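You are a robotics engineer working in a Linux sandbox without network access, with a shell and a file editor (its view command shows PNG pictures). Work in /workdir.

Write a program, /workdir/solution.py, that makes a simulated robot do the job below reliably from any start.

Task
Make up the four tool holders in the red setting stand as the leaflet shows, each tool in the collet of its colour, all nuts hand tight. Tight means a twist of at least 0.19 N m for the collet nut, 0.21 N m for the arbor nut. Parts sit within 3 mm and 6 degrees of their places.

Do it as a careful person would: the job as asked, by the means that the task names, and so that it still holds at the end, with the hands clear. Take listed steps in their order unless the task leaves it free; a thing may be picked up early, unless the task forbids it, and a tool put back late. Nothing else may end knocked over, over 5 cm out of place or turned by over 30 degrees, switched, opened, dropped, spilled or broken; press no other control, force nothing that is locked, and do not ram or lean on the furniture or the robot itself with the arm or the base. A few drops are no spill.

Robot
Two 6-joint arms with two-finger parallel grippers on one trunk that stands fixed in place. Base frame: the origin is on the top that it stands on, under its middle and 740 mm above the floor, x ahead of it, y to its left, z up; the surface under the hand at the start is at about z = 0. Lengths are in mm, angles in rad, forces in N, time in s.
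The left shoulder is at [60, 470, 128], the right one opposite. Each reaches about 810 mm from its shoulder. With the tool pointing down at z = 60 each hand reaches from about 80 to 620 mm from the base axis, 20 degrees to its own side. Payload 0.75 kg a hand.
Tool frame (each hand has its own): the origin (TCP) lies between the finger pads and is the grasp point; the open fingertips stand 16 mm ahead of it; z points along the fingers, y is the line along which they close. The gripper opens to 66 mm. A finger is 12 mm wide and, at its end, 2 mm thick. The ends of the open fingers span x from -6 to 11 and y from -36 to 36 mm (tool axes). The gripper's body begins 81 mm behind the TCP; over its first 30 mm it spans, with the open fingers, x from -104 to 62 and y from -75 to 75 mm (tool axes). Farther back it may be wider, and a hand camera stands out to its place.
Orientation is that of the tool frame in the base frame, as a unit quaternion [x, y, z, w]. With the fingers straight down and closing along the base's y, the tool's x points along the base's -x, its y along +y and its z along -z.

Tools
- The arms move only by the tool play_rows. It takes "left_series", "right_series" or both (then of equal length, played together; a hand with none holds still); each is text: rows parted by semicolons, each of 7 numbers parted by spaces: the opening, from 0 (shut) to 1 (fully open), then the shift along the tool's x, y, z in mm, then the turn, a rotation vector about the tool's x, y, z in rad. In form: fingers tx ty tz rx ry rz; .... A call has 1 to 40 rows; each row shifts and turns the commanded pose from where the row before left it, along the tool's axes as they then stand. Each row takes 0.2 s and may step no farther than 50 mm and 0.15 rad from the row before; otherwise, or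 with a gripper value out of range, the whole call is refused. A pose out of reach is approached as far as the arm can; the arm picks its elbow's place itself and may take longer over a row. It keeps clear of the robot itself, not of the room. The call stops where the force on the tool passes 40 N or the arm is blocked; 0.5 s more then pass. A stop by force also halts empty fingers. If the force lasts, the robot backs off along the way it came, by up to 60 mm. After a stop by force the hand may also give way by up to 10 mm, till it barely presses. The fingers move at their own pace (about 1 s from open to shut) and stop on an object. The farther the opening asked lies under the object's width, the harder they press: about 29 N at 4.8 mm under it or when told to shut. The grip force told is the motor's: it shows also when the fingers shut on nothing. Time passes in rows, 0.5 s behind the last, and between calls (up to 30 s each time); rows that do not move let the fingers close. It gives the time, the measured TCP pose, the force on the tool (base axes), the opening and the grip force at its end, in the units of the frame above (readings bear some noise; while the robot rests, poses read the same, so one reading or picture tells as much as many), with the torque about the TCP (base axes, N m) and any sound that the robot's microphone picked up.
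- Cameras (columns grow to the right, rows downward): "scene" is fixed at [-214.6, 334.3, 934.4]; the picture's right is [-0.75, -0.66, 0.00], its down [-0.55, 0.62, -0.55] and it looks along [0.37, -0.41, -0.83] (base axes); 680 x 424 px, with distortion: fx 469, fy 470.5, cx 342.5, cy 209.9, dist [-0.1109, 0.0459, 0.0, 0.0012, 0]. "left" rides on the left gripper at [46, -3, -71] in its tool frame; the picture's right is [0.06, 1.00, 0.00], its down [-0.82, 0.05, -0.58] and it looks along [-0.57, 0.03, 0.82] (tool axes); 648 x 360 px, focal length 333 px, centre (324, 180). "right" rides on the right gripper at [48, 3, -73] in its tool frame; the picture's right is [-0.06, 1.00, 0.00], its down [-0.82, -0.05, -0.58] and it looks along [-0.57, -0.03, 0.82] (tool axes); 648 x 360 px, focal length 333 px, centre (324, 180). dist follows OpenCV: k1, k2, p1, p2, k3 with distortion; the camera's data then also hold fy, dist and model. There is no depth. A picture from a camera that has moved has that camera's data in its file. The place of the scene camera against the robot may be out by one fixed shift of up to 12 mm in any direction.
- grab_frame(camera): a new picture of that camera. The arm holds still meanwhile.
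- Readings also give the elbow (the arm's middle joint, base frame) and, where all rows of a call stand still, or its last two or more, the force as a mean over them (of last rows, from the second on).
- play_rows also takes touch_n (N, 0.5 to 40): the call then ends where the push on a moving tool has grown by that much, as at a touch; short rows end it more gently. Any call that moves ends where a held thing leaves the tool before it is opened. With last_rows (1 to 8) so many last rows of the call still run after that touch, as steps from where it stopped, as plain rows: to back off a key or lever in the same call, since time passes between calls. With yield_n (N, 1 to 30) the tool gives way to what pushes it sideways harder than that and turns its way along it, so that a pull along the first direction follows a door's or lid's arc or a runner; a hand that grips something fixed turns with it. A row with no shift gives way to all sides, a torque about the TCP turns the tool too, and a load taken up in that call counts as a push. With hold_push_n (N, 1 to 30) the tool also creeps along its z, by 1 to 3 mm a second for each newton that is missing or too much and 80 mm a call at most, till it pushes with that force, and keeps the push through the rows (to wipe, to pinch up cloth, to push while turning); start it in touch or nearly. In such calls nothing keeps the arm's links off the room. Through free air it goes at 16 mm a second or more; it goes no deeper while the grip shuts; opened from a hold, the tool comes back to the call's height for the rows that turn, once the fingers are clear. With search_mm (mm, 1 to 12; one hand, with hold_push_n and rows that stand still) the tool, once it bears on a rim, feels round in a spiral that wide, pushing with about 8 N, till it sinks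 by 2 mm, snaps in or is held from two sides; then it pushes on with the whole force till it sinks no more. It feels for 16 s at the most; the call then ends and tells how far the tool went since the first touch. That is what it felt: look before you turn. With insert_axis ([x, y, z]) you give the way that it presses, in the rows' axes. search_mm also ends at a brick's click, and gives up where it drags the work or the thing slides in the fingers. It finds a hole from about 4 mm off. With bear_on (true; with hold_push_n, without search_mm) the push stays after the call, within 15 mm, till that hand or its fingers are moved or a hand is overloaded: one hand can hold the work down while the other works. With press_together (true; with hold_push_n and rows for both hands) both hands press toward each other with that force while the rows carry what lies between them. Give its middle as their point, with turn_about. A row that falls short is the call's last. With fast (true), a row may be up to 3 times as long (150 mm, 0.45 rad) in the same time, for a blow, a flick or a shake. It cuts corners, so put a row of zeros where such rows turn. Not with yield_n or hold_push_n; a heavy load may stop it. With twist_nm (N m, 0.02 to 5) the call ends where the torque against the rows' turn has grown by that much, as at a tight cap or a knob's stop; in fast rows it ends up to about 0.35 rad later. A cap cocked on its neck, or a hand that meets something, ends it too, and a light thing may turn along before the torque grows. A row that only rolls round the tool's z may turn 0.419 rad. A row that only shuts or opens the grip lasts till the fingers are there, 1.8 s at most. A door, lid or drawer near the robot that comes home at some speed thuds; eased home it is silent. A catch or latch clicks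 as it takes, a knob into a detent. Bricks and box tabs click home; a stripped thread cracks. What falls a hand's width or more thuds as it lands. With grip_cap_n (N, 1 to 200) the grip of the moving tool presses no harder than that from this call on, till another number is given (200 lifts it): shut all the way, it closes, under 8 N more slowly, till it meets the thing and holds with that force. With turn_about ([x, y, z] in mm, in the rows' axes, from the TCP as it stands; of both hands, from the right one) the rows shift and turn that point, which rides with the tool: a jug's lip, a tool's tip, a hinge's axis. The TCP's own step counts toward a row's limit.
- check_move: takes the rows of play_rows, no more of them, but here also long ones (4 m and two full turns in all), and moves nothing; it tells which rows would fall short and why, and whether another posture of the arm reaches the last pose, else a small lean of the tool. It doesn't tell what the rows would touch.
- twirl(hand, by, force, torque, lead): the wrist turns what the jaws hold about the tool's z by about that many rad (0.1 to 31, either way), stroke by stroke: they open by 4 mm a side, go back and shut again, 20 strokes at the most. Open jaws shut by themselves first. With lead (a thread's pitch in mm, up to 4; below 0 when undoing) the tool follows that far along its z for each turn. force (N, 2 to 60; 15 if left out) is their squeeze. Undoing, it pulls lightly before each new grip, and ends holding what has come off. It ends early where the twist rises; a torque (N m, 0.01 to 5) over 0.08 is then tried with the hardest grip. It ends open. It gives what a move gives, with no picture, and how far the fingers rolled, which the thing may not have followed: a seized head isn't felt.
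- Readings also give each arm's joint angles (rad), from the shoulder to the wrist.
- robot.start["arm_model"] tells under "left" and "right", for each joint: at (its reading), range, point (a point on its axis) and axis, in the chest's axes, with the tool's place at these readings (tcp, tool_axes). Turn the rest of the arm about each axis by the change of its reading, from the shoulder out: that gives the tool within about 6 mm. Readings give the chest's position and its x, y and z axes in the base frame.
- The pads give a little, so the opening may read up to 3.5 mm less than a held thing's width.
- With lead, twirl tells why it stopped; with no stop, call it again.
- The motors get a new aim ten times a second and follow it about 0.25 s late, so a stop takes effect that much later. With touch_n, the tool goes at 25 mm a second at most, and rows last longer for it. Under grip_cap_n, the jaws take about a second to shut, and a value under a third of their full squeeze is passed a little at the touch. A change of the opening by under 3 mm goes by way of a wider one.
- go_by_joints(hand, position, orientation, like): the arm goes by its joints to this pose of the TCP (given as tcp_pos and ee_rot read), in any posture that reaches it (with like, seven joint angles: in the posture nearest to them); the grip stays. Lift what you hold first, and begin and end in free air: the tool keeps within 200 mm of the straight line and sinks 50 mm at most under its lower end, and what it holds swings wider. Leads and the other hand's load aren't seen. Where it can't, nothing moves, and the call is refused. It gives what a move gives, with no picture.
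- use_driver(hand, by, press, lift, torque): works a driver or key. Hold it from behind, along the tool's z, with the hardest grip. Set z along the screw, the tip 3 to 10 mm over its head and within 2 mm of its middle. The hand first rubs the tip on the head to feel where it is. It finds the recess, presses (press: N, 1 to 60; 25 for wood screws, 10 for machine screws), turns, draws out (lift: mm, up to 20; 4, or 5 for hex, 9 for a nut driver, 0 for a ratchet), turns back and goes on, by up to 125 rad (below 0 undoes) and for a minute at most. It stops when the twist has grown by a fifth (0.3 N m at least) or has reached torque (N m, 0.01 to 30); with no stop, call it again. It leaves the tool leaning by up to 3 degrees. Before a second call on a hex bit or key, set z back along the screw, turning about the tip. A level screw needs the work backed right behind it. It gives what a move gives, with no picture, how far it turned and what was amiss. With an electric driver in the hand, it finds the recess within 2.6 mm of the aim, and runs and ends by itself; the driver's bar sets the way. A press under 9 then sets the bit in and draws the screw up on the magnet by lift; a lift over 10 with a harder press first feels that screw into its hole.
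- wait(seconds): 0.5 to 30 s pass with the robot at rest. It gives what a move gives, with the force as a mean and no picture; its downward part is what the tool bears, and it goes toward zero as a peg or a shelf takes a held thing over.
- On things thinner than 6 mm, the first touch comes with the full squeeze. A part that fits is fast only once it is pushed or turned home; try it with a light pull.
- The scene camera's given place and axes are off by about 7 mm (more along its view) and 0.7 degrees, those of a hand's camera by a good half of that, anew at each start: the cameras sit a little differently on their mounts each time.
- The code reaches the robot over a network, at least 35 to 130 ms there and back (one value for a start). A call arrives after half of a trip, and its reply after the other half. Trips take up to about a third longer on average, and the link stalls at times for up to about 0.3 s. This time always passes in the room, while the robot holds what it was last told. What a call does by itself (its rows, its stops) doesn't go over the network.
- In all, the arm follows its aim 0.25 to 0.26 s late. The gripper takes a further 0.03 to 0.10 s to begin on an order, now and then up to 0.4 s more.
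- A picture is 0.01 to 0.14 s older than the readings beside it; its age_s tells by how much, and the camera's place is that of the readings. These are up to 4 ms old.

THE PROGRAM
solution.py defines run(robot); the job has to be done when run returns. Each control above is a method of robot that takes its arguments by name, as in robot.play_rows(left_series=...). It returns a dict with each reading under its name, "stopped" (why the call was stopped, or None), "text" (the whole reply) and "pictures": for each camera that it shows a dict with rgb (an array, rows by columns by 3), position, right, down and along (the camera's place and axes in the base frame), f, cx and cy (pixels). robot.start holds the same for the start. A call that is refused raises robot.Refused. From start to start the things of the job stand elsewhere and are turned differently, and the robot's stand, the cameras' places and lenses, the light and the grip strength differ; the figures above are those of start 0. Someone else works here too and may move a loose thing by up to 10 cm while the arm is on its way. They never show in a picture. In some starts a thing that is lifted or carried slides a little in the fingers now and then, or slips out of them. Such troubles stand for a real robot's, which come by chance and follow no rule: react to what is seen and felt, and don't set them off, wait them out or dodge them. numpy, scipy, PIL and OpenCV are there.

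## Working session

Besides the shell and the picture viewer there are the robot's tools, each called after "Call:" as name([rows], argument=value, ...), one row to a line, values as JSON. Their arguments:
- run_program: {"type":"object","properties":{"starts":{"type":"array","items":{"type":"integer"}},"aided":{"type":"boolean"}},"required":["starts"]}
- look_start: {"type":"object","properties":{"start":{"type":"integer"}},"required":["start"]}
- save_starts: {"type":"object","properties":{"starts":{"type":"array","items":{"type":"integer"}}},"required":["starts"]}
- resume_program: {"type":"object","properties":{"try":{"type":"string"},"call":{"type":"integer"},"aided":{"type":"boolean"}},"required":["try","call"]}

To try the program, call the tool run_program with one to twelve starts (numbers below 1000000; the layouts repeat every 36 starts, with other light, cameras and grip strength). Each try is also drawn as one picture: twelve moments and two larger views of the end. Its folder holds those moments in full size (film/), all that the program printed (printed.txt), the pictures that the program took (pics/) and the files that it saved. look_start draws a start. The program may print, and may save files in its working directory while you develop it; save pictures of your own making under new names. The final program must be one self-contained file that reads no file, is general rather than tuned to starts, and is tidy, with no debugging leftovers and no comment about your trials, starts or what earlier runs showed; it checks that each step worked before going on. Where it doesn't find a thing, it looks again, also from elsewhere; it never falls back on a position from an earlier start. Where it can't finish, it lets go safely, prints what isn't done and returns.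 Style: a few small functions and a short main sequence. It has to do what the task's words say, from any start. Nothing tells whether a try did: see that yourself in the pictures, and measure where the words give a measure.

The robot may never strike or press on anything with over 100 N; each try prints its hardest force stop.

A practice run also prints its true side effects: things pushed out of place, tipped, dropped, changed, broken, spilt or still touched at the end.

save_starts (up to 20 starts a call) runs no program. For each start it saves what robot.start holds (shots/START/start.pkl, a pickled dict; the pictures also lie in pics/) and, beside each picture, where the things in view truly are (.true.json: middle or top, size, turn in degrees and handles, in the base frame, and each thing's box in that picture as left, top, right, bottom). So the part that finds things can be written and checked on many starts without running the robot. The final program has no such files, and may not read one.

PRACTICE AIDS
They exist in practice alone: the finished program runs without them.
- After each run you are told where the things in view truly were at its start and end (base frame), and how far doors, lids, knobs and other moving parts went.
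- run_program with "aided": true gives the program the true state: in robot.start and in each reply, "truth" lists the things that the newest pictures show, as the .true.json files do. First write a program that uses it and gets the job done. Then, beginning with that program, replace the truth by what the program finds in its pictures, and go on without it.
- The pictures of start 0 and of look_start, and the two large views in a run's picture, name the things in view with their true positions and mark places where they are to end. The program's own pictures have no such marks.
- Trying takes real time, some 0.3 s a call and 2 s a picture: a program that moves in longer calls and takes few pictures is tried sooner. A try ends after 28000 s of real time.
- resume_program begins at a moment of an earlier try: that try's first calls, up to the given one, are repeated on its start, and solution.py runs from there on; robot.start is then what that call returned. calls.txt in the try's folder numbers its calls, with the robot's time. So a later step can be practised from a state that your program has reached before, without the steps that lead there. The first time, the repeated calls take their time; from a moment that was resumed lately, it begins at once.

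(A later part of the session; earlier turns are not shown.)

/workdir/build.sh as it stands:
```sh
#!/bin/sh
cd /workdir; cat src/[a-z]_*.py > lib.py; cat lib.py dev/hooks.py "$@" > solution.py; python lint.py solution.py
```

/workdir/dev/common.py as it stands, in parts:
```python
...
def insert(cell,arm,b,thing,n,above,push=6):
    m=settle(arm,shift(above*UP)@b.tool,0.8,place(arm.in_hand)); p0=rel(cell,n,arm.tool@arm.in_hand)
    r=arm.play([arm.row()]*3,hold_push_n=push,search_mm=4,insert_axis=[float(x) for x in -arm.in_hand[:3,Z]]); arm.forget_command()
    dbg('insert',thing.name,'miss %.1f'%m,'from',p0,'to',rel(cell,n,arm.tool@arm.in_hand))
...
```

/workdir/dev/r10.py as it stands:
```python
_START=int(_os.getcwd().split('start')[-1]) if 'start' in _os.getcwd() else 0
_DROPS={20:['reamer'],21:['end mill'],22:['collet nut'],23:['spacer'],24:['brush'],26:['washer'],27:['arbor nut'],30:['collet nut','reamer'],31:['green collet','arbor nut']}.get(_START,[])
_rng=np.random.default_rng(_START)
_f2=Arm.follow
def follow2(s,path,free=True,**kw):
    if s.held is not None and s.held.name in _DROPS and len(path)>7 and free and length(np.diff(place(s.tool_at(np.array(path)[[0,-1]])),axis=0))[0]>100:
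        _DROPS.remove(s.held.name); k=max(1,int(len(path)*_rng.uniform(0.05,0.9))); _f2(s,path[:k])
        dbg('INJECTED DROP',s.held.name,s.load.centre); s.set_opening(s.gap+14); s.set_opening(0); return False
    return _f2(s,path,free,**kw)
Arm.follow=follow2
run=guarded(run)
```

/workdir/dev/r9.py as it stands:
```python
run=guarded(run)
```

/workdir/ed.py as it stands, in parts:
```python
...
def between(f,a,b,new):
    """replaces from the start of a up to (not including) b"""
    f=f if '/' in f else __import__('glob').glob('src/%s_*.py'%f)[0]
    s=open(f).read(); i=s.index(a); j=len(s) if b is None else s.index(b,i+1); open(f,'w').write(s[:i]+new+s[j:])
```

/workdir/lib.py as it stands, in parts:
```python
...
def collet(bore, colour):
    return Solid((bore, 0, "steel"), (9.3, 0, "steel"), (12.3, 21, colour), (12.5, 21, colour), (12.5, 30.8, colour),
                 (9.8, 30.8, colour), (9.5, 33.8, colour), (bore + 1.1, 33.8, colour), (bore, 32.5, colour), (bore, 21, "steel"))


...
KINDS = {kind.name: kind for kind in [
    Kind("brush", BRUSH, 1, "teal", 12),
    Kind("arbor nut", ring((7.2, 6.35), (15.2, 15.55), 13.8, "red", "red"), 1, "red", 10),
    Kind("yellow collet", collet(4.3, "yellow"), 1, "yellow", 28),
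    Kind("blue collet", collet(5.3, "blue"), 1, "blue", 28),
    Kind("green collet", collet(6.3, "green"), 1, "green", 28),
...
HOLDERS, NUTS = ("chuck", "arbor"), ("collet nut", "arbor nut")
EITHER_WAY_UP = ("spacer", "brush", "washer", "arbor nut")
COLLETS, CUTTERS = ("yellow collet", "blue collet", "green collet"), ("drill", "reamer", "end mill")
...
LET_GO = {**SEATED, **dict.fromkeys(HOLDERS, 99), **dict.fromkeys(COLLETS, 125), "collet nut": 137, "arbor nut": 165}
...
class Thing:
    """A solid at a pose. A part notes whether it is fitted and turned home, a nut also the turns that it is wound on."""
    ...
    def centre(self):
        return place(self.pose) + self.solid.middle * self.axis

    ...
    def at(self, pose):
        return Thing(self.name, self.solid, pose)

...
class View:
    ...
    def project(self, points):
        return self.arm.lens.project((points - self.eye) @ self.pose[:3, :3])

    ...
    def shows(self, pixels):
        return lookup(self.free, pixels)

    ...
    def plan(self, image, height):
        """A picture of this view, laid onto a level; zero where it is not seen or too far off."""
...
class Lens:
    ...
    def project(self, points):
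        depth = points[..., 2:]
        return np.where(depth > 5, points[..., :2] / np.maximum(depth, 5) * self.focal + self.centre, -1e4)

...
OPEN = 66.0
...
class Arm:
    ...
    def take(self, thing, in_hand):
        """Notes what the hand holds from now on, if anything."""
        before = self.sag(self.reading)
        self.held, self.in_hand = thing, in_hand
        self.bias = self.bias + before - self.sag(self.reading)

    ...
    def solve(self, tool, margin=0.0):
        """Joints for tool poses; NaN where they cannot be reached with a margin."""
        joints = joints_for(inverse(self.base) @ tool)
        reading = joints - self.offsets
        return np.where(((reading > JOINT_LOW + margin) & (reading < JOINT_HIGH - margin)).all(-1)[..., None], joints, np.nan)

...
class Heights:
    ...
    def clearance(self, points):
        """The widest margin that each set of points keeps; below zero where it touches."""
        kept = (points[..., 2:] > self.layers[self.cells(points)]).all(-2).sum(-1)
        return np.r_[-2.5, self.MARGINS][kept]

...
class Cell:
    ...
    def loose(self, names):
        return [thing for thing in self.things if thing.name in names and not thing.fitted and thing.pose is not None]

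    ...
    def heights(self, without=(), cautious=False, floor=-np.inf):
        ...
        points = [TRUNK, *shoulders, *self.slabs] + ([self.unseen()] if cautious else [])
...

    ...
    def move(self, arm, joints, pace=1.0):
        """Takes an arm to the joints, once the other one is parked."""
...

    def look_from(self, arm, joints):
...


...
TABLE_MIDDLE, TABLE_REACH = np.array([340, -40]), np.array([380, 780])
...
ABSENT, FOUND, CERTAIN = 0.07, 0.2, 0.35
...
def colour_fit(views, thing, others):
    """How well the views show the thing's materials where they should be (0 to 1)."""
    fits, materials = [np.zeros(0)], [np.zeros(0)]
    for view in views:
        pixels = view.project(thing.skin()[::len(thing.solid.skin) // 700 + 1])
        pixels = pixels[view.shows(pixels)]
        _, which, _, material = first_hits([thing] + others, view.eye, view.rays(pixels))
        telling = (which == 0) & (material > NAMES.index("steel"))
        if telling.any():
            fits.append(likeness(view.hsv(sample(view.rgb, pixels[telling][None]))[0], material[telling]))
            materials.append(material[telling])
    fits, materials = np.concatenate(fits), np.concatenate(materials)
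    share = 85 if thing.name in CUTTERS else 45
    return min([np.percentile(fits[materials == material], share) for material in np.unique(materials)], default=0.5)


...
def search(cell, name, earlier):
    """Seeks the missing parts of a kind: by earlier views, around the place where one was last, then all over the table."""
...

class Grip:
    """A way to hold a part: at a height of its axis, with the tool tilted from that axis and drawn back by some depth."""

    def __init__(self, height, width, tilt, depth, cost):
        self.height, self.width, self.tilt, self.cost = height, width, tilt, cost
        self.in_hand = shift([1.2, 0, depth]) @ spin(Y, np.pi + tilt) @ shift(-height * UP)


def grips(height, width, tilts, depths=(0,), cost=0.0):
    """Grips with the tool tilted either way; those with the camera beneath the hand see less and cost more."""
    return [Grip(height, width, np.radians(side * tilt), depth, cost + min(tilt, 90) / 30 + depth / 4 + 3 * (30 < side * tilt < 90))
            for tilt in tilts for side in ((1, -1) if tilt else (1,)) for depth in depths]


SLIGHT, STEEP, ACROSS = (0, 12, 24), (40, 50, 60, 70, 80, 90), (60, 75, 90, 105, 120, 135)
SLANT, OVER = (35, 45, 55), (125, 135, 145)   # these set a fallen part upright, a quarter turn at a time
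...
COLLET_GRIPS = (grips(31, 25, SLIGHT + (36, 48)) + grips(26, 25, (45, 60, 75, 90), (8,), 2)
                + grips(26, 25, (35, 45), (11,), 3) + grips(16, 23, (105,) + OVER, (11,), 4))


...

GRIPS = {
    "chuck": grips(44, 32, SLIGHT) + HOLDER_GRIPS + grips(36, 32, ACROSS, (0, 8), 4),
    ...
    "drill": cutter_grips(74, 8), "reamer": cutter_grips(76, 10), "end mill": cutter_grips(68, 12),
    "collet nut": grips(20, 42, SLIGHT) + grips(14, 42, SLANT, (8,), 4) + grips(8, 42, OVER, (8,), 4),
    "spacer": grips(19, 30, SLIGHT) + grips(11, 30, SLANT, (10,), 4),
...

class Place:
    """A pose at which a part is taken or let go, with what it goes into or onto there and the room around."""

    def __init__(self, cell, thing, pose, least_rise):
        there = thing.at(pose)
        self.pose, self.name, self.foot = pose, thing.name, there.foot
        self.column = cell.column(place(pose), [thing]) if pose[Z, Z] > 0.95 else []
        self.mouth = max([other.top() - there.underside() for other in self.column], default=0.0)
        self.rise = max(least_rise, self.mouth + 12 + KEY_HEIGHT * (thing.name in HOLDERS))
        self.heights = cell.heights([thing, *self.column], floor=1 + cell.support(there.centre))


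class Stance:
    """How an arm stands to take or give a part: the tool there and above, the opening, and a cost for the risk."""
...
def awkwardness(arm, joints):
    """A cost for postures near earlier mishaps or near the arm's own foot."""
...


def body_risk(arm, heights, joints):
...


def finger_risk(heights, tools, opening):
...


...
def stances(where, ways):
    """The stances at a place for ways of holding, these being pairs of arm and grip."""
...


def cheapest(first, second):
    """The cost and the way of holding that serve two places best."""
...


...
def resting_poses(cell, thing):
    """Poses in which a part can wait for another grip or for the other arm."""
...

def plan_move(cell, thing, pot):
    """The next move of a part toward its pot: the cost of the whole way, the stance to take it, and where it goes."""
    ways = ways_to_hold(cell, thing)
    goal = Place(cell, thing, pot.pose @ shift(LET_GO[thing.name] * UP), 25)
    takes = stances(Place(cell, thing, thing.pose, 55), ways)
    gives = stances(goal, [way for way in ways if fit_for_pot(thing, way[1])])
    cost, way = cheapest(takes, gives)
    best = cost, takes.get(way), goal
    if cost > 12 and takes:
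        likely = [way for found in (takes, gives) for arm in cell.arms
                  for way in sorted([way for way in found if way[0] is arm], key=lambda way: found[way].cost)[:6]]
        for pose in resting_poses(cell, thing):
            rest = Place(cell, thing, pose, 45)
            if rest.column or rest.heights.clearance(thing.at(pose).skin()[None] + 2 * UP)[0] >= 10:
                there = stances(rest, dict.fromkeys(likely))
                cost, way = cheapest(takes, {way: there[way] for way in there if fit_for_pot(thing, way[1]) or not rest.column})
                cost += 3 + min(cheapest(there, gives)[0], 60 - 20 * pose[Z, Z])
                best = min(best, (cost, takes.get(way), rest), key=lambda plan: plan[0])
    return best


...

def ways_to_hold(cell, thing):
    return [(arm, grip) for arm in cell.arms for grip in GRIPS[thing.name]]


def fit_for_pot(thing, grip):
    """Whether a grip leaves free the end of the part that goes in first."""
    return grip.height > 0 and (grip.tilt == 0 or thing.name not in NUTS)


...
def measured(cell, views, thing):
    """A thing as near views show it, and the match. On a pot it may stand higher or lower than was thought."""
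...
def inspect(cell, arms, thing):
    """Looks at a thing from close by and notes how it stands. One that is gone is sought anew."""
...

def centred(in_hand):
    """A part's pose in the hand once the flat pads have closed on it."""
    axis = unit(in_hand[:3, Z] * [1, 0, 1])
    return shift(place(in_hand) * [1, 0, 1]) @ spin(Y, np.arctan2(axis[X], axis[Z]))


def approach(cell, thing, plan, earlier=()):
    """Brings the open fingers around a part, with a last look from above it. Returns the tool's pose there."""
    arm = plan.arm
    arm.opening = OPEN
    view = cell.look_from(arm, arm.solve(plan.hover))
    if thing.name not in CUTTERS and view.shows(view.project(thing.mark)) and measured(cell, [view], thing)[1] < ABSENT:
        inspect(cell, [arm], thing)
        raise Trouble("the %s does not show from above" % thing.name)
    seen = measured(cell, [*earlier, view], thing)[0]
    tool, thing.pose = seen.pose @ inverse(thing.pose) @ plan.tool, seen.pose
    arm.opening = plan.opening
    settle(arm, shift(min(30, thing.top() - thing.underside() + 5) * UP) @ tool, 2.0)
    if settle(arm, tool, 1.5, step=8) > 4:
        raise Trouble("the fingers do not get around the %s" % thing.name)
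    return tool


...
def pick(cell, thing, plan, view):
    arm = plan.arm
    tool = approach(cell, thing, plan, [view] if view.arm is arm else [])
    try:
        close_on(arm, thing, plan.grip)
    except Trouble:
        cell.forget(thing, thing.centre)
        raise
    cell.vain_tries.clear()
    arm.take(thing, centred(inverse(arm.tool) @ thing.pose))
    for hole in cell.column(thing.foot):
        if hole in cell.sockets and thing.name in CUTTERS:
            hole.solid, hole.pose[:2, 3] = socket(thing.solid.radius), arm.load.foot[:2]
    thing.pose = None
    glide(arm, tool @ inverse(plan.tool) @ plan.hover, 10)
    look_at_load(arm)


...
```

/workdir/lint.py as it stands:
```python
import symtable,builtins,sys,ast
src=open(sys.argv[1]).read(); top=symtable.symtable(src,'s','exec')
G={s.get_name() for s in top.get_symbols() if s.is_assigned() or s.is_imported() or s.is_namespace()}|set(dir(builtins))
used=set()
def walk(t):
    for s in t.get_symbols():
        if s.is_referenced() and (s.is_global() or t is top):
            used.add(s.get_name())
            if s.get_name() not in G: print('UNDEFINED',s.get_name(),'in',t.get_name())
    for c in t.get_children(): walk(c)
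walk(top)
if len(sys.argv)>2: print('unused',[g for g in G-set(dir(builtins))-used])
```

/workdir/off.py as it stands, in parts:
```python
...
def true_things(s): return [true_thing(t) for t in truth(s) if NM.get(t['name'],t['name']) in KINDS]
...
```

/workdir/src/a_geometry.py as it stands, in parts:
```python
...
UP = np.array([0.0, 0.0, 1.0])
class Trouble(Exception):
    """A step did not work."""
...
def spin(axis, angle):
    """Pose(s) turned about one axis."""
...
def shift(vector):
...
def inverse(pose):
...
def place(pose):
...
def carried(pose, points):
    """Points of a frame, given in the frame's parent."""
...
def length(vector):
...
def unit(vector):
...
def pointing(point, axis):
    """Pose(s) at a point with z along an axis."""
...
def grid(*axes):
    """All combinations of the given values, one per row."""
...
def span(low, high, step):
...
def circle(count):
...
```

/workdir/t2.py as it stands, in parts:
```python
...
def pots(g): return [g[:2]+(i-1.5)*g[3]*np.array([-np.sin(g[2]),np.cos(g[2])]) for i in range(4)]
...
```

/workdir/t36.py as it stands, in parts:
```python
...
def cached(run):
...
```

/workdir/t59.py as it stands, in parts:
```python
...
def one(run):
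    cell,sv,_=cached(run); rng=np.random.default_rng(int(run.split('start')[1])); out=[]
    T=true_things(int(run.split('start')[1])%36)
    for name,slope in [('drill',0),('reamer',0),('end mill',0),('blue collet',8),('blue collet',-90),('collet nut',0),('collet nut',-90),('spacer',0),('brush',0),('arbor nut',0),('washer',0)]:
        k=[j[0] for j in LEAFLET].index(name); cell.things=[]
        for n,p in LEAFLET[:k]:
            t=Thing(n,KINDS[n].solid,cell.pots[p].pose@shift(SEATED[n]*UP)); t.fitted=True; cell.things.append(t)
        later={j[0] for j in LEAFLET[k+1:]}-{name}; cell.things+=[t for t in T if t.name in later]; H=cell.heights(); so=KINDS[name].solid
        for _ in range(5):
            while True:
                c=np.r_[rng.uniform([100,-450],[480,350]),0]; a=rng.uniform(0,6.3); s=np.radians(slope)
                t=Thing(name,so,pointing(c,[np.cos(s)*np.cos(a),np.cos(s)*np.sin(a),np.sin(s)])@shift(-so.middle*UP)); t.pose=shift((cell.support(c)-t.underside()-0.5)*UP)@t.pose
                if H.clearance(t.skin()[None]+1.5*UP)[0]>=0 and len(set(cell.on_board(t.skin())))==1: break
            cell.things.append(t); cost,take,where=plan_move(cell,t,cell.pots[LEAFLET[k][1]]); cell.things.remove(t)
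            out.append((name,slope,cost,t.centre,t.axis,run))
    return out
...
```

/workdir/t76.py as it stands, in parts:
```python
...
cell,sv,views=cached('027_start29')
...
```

```bash
cd /workdir && cp -r src tmp/src_028 && cat > tmp/e72.py <<'EOF'
import sys; sys.path.insert(0,'.'); from ed import *
between('j','def approach(','    arm.opening = plan.opening','''def approach(cell, thing, plan, earlier=()):
    """Brings the open fingers around a part, with a last look from above it. Returns the tool's pose there."""
    arm, planned = plan.arm, thing.at(thing.pose)
    arm.opening = OPEN
    view = cell.look_from(arm, arm.solve(plan.hover))
    if thing.name not in CUTTERS and view.shows(view.project(thing.mark)) and measured(cell, [view], thing)[1] < ABSENT:
        earlier, view = (), inspect(cell, [arm], thing)
        if length(thing.centre - planned.centre) > 6:
            raise Trouble("the %s has moved" % thing.name)
        cell.move(arm, arm.solve(plan.hover))
    thing.pose = measured(cell, [*earlier, view], thing)[0].pose
    tool = thing.pose @ inverse(planned.pose) @ plan.tool
''')
between('j','def centred(','def approach(','''def centred(held):
    """The pose of a part in the hand once the flat pads have closed on its sides or on its ends."""
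    endwise = abs(held.axis[Y]) > 0.7
    axis = unit(held.axis * ([0, 1, 0] if endwise else [1, 0, 1]))
    return pointing(held.centre * [1, 0, 1], axis) @ shift(-held.solid.middle * UP)


''')
sub('j','centred(inverse(arm.tool) @ thing.pose)','centred(thing.at(inverse(arm.tool) @ thing.pose))')
sub('h','''    return min([np.percentile(fits[materials == material], share) for material in np.unique(materials)], default=0.5)''',
'''    shown = [fits[materials == material] for material in np.unique(materials)]
    return min([np.percentile(own, share) for own in shown if len(own) >= 8], default=0.5)''')
between('i','class Grip:','def grips(','''class Grip:
    """A way to hold a part: at a height of its axis, with the tool tilted from that axis and drawn back by some depth."""

    def __init__(self, height, width, tilt, depth, cost, about=Y):
        self.height, self.width, self.tilt, self.cost = height, width, tilt, cost
        self.in_hand = shift([1.2, 0, depth]) @ spin(about, np.pi + tilt) @ shift(-height * UP)


''')
sub('i','''grips(16, 23, (105,) + OVER, (11,), 4))''','''grips(16, 23, (105,) + OVER, (11,), 4)
                + [Grip(17, 34, tilt, 10, 6, about=X) for tilt in (-np.pi / 2, np.pi / 2)])   # from end to end''')
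between('i','def plan_move(','def ways_to_hold(','''def stopovers(cell, thing, ways):
    """Yields the places at which a part can wait, each with the stances there."""
    for pose in resting_poses(cell, thing):
        rest = Place(cell, thing, pose, 45)
        if rest.column or rest.heights.clearance(thing.at(pose).skin()[None] + 2 * UP)[0] >= 10:
            yield rest, stances(rest, [way for way in ways if fit_for_pot(thing, way[1]) or not rest.column])


def likeliest(cell, *found):
    """Of the stances at some places, the ways of holding that are easiest for each arm."""
    return list(dict.fromkeys(way for there in found for arm in cell.arms
                              for way in sorted([way for way in there if way[0] is arm], key=lambda way: there[way].cost)[:6]))


def plan_move(cell, thing, pot):
    """The next move of a part toward its pot: the cost of the whole way, the stance to take it, and where it goes."""
    ways = ways_to_hold(cell, thing)
    goal = Place(cell, thing, pot.pose @ shift(LET_GO[thing.name] * UP), 25)
    takes = stances(Place(cell, thing, thing.pose, 55), ways)
    gives = stances(goal, [way for way in ways if fit_for_pot(thing, way[1])])
    stages = [(goal, gives, 0.0)]   # each with the cost from there on
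    if takes and cheapest(takes, gives)[0] > 12:
        rests = list(stopovers(cell, thing, likeliest(cell, takes, gives) if thing.name in HOLDERS else ways))
        for _ in range(2):
            stages[1:] = [(rest, there, 3 + min(cheapest(there, later)[0] + cost for _, later, cost in stages)) for rest, there in rests]
    plans = []
    for where, there, onward in stages:
        cost, way = cheapest(takes, there)
        plans.append((cost + min(onward, cell.chance.uniform(70, 90) - 20 * where.pose[Z, Z]), takes.get(way), where))
    return min(plans, key=lambda plan: plan[0])


def pushing_tools(thing, way, support):
    """Poses of the shut hand, leaning in many ways, with the fingertips just behind the middle or the rear end of a thing."""
    skin, side = thing.skin() - thing.centre, np.cross(UP, way)
    rear = -np.sign(way @ thing.axis) * (thing.solid.top - thing.solid.middle) * (side @ thing.axis)
    backs = np.array([(skin @ way)[np.abs(skin @ side - aside) < 8].min() * way + aside * side for aside in (0, rear)])
    end, gap, bearing, lean, roll = grid([0, 1], [6, 14], circle(8), [0.1, 0.4, 0.7, 1.0], circle(8)).T
    tips = thing.centre + backs[end.astype(int)] - gap[:, None] * way + (support - thing.centre[Z]) / 2 * UP
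    return shift(tips) @ spin(Z, bearing) @ spin(Y, np.pi - lean) @ spin(Z, roll) @ shift(-16 * UP)


def shoves(cell, thing):
    """Yields ways to push a part to where it is easier to take: the cost, the stance behind it, and the push."""
    support, distance, offset = cell.support(thing.centre), 40 + thing.solid.bound / 1.5, thing.centre[:2] - TABLE_MIDDLE
    before, after = (cell.heights(without, floor=support + 1) for without in ([], [thing]))
    fixtures = cell.heights(cell.loose(KINDS), floor=support + 1)
    for way in spin(Z, circle(16) + cell.chance.uniform(0, 0.4))[:, :3, X]:
        room = fixtures.clearance(carried(shift(span(15, distance, 10)[:, None] * way + 3 * UP), thing.skin()[::10]))
        outward = np.any(np.abs(offset + distance * way[:2]) > np.maximum(TABLE_REACH - [50, 90], np.abs(offset) + 1))
        if outward or room.min() < 0:
            continue
        tools, push = pushing_tools(thing, way, support), shift(distance * way)
        for arm in cell.arms:
            start, end, above = (arm.solve(motion @ tools, 0.05) for motion in (np.eye(4), push, shift(55 * UP)))
            reached = (np.abs(np.c_[end - start, above - start]) < 0.8).all(1)
            if reached.any():
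                poses, start, end, above = tools[reached], start[reached], end[reached], above[reached]
                cost = sum(awkwardness(arm, joints) + body_risk(arm, before, joints) for joints in (start, end, above))
                cost += finger_risk(before, poses, 0) + sum(finger_risk(after, shift(part * distance * way) @ poses, 0) for part in (0.3, 0.6, 1))
                cost += 3 * (1 + poses[:, Z, Z]) + 0.3 * np.abs(start[:, 3])
                if cost.min() < 35:
                    takes = stances(Place(cell, thing, push @ thing.pose, 55), ways_to_hold(cell, thing))
                    then = min([take.cost for take in takes.values()], default=60 - length(place(push @ thing.pose) - place(arm.base)) / 10)
                    tool = poses[cost.argmin()]
                    yield (cost.min() + then - 4 * abs(way @ thing.axis) - room[-1] / 4,
                           Stance(arm, None, tool, shift(55 * UP) @ tool, 0.0, cost.min()), push)


''')
EOF
python tmp/e72.py && ./build.sh dev/r9.py; cat src/a_geometry.py | sed -n 1,104p; cat t76.py
```

```text
UNDEFINED self in top
UNDEFINED self in top
UNDEFINED points in top
"""Makes up the four tool holders in the red setting stand.

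Both arms first calibrate their joints and hand cameras on the stand and survey the table. Each part is then
looked at from close by, carried to its place in the leaflet's order and checked there.
Lengths are in mm, angles in rad. A pose is a 4 x 4 matrix; a part's z runs along its axis, upward when fitted.
"""
from contextlib import suppress
from functools import cached_property
from itertools import combinations_with_replacement

import cv2
import numpy as np
from scipy.optimize import least_squares
from scipy.spatial.transform import Rotation
from scipy.stats import gmean

X, Y, Z = 0, 1, 2
UP = np.array([0.0, 0.0, 1.0])


class Trouble(Exception):
    """A step did not work."""


# ---------------------------------------------------------------- poses

def spin(axis, angle):
    """Pose(s) turned about one axis."""
    i, j = (axis + 1) % 3, (axis + 2) % 3
    pose = np.zeros(np.shape(angle) + (4, 4))
    pose[..., axis, axis] = pose[..., 3, 3] = 1
    pose[..., i, i] = pose[..., j, j] = np.cos(angle)
    pose[..., j, i] = np.sin(angle)
    pose[..., i, j] = -np.sin(angle)
    return pose


def shift(vector):
    pose = np.tile(np.eye(4), np.shape(vector)[:-1] + (1, 1))
    pose[..., :3, 3] = vector
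    return pose


def inverse(pose):
    return np.linalg.inv(pose)


def place(pose):
    return pose[..., :3, 3]


def carried(pose, points):
    """Points of a frame, given in the frame's parent."""
    return points @ np.swapaxes(pose[..., :3, :3], -1, -2) + pose[..., None, :3, 3]


def to_twist(pose):
    """A pose as rotation vector and shift."""
    return np.concatenate([Rotation.from_matrix(pose[..., :3, :3]).as_rotvec(), place(pose)], -1)


def from_twist(twist):
    pose = shift(twist[..., 3:])
    pose[..., :3, :3] = Rotation.from_rotvec(twist[..., :3]).as_matrix()
    return pose


def length(vector):
    return np.linalg.norm(vector, axis=-1)


def unit(vector):
    return vector / (length(vector)[..., None] + 1e-12)


def pointing(point, axis):
    """Pose(s) at a point with z along an axis."""
    axis = np.asarray(axis, float)
    lean = np.arctan2(length(axis[..., :2]), axis[..., 2])
    return shift(point) @ spin(Z, np.arctan2(axis[..., 1], axis[..., 0])) @ spin(Y, lean)


def grid(*axes):
    """All combinations of the given values, one per row."""
    return np.stack(np.meshgrid(*axes, indexing="ij"), -1).reshape(-1, len(axes)).astype(float)


def span(low, high, step):
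    return np.linspace(low, high, int(np.ceil(abs(high - low) / step)) + 1)


def circle(count):
    return np.arange(count) * 2 * np.pi / count


def spread(rows, count):
    """So many of the rows, as far from each other as can be by their first three columns."""
    chosen, distance = [0], length(rows[:, :3] - rows[0, :3])
    while len(chosen) < count:
        chosen.append(distance.argmax())
        distance = np.minimum(distance, length(rows[:, :3] - rows[chosen[-1], :3]))
    return rows[chosen]


from t36 import *
for run,name,p,ax in [('027_start28','green collet',[192.5,-551,10.3],[.89,-.45,.08]),('027_start25','chuck',[22,345,21.6],[.97,-.02,.22]),('027_start29','chuck',None,[-.95,-.32,0.01]),('027_start25','yellow collet',None,None)]:
    cell,sv,views=cached(run); so=KINDS[name].solid
    if p is None and ax: p=np.array([101.5,331,22.5])-so.middle*np.array(ax)
    if ax is None:
        seek=candidates(cell,sv,KINDS[name],FALLEN); t=seek[0][0]; print(seek[0][1],t.centre,t.axis)
    else: t=Thing(name,so,pointing(np.array(p,float),unit(np.array(ax))))
    T=true_things(int(run.split('start')[1])%36); cell.things=[t]+[x for x in T if x.name not in HOLDERS+COLLETS]
    t0=time.time(); c,take,where=plan_move(cell,t,cell.pots[1]); print(run,name,'plan',c,take and (take.cost,take.grip.height,take.grip.tilt,foot_gap(take.arm,take.arm.solve(np.array([take.tool,take.hover])))),'%.1fs'%(time.time()-t0)); t0=time.time()
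    for c,s,push in sorted(shoves(cell,t),key=lambda e:e[0])[:3]: print('   %.1f %.1f'%(c,s.cost),s.arm.side,place(push),place(s.tool),s.tool[:3,Z])
    print('   %.1fs'%(time.time()-t0))
cell,sv,views=cached('027_start29')
for t,m in candidates(cell,sv,KINDS['chuck'],LAID_OUT): print('%.2f'%m,t.centre,t.axis)
print([place(p.pose) for p in cell.rack_pots])
```

```bash
cd /workdir && cat > t78.py <<'EOF'
from t36 import *
for run,name,p,ax in [('027_start28','green collet',[192.5,-551,10.3],[.89,-.45,.08]),('028_start28','green collet',None,None),('027_start25','chuck',[22,345,21.6],[.97,-.02,.22])]:
    cell,sv,views=cached(run); so=KINDS[name].solid
    if p is None:
        os.system("grep 'look green collet' runs/028_start28/log.txt | sed -n '3,4p' | cut -c1-200")
        l=[l for l in open('runs/028_start28/log.txt') if 'look green collet' in l and 'match 0.[3-9]' or re.search(r'look green collet.*match 0\.[3-9]',l)]
        l=[x for x in l if re.search(r'look green collet.*match 0\.[3-9]',x)][2]; print(l)
        v=re.findall(r'\[([^\]]*)\]',l); p,ax=[list(map(float,x.split())) for x in v[-2:]]
    t=Thing(name,so,pointing(np.array(p,float),unit(np.array(ax))))
    T=true_things(int(run.split('start')[1])%36); cell.things=[t]+[x for x in T if x.name not in HOLDERS+COLLETS]
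    t0=time.time(); c,take,where=plan_move(cell,t,cell.pots[1]); print(run,name,'plan',c,take and (take.cost,take.grip.height,take.grip.tilt,take.tool[:3,Z],place(where.pose),where.pose[:3,Z]),'%.1fs'%(time.time()-t0)); t0=time.time()
    for c,s,push in sorted(shoves(cell,t),key=lambda e:e[0])[:3]: print('   %.1f %.1f'%(c,s.cost),s.arm.side,place(push),place(s.tool),s.tool[:3,Z])
    print('   %.1fs'%(time.time()-t0))
EOF
python t78.py; time python t59.py
```

```text
[ 781.7 c767 p107] look green collet pic [106] match 0.51 [ 0.64 -0.81  0.12] at [ 225.1  -557.5    11.08] [ 1.   -0.01  0.07]
[ 808.5 c795 p111] look green collet pic [110] match 0.43 [-0.44  1.38 -0.57] at [ 224.79 -556.19   10.62] [ 1.   -0.01  0.07]
027_start28 green collet plan 46.745178348582556 (np.float64(23.774142633323045), 17, 1.5707963267948966, array([ 0.37,  0.61, -0.7 ]), array([318.05, -11.95,  12.5 ]), array([0.71, 0.71, 0.  ])) 5.8s
   2.7 0.7 right [-50.29 -19.71   0.  ] [ 249.5  -565.79   18.06] [-0.46  0.46 -0.76]
   3.7 3.3 right [-38.92 -37.46   0.  ] [ 239.09 -558.95   20.56] [-0.28  0.28 -0.92]
   6.6 0.3 right [-54.     1.03   0.  ] [ 244.88 -570.95   20.56] [-0.28  0.28 -0.92]
   1.4s
[ 781.7 c767 p107] look green collet pic [106] match 0.51 [ 0.64 -0.81  0.12] at [ 225.1  -557.5    11.08] [ 1.   -0.01  0.07]

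028_start28 green collet plan 31.86925877093097 (np.float64(9.297373188902064), 17, -1.5707963267948966, array([ 0.07,  0.38, -0.92]), array([318.05, -11.95,  12.5 ]), array([0.71, 0.71, 0.  ])) 5.7s
   2.9 3.8 right [-50.29 -19.71   0.  ] [ 274.84 -561.7    18.37] [-0.46  0.46 -0.76]
   4.6 7.3 right [-38.92 -37.46   0.  ] [ 267.94 -555.28   20.87] [ 0.    0.39 -0.92]
   6.4 7.3 right [ 49.5  -21.62   0.  ] [ 216.44 -559.95   20.87] [ 0.    0.39 -0.92]
   1.2s
027_start25 chuck plan inf None 0.4s
   -5.5 1.3 left [ 65.84 -52.97   0.  ] [-59.13 350.54  24.74] [ 0.    0.39 -0.92]
   -4.6 1.8 left [ 40.56 -74.13   0.  ] [-54.61 351.38  22.24] [ 0.    0.64 -0.76]
   -2.2 2.8 left [  9.1  -84.01   0.  ] [-48.3  359.09  24.74] [ 0.    0.39 -0.92]
   1.0s
Still running in the background as job /tmp/bash_jobs.1000/0b0bea1d8aaa (pid 6743).
```

```bash
tail -13 /tmp/bash_jobs.1000/0b0bea1d8aaa/stdout | cut -c1-260; cat /tmp/bash_jobs.1000/0b0bea1d8aaa/stderr
```

```text
   -2.2 2.8 left [  9.1  -84.01   0.  ] [-48.3  359.09  24.74] [ 0.    0.39 -0.92]
   1.0s
('drill', 0) no way 1 of 30 far 0 median 14.6 [('9', array([214., 143.,   4.]))]
('reamer', 0) no way 0 of 30 far 0 median 13.6 []
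('end mill', 0) no way 2 of 30 far 0 median 14.5 [('9', array([ 121., -349.,    6.])), ('14', array([ 102., -332.,    6.]))]
('blue collet', 8) no way 0 of 30 far 1 median 13.6 []
('blue collet', -90) no way 0 of 30 far 0 median 37.3 []
('collet nut', 0) no way 1 of 30 far 4 median 22.0 [('9', array([285., 333.,  21.]))]
('collet nut', -90) no way 0 of 30 far 2 median 41.9 []
('spacer', 0) no way 15 of 30 far 0 median inf [('9', array([418., 160.,  15.])), ('9', array([108., 294.,  15.])), ('13', array([201., 350.,  15.])), ('14', array([101., 291.,  15.]))]
('brush', 0) no way 5 of 30 far 0 median 20.2 [('9', array([189., 136.,  27.])), ('13', array([ 440., -137.,   27.])), ('15', array([ 226., -165.,   27.])), ('16', array([408.,  38.,  27.]))]
('arbor nut', 0) no way 10 of 30 far 1 median 28.7 [('9', array([ 140., -222.,   15.])), ('9', array([384.,  19.,  15.])), ('9', array([273., -88.,  15.])), ('15', array([368.,  24.,  15.]))]
('washer', 0) no way 3 of 30 far 1 median 22.4 [('15', array([ 403., -102.,   17.])), ('15', array([ 413., -206.,   17.])), ('16', array([361., 112.,  17.]))]

real	9m33.569s
user	16m50.667s
sys	1m16.061s
```

```bash
cd /workdir && cat > tmp/e73.py <<'EOF'
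import sys; sys.path.insert(0,'.'); from ed import *
between('i','    "collet nut": grips(20','class Place','''    "collet nut": ring_grips(20, 42, 14, 8) + grips(8, 42, OVER, (8,), 4),
    "spacer": ring_grips(19, 30, 11, 10), "brush": ring_grips(19, 55, 10, 11),
    "washer": ring_grips(18.5, 36, 7.5, 14), "arbor nut": ring_grips(20, 30, 10, 11),
}


''')
sub('i','''GRIPS = {''','''def ring_grips(height, width, side_height, side_depth):
    """Grips on a ring that lies flat, and those for one on its side."""
    return grips(height, width, SLIGHT) + grips(side_height, width, SLANT, (side_depth,), 4) + grips(side_height - 3, width, (75, 100), (8,), 4)


GRIPS = {''')
sub('i','''    return grip.height > 0 and (grip.tilt == 0 or thing.name not in NUTS)''','''    most_tilt = 0 if thing.name in NUTS else 1 if thing.name in EITHER_WAY_UP else np.pi
    return grip.height > 0 and abs(grip.tilt) <= most_tilt''')
EOF
python tmp/e73.py && ./build.sh dev/r9.py; sed -e "s/for name,slope in \[.*\]:/for name,slope in [('collet nut',0),('spacer',0),('brush',0),('arbor nut',0),('washer',0)]:/; s/range(5)/range(4)/" t59.py > t79.py; time python t79.py | cut -c1-250
```

```text
UNDEFINED self in top
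UNDEFINED self in top
UNDEFINED points in top
('collet nut', 0) no way 0 of 24 far 2 median 24.5 []
('spacer', 0) no way 1 of 24 far 3 median 22.9 [('9', array([214., 143.,  15.]))]
('brush', 0) no way 1 of 24 far 1 median 18.4 [('16', array([291., 166.,  27.]))]
('arbor nut', 0) no way 0 of 24 far 1 median 26.2 []
('washer', 0) no way 2 of 24 far 2 median 25.8 [('9', array([ 121., -349.,   17.])), ('14', array([ 102., -332.,   17.]))]
real	3m45.065s
user	6m28.171s
sys	0m34.296s
```

```bash
cd /workdir && ./build.sh dev/r10.py; free -m; df -h /workdir | tail -1
```

```text
UNDEFINED self in top
UNDEFINED self in top
UNDEFINED points in top
               total        used        free      shared  buff/cache   available
Mem:            3984         382        3207          13         657        3602
Swap:              0           0           0
/dev/vda        252G  6.5G   75G   8% /
```

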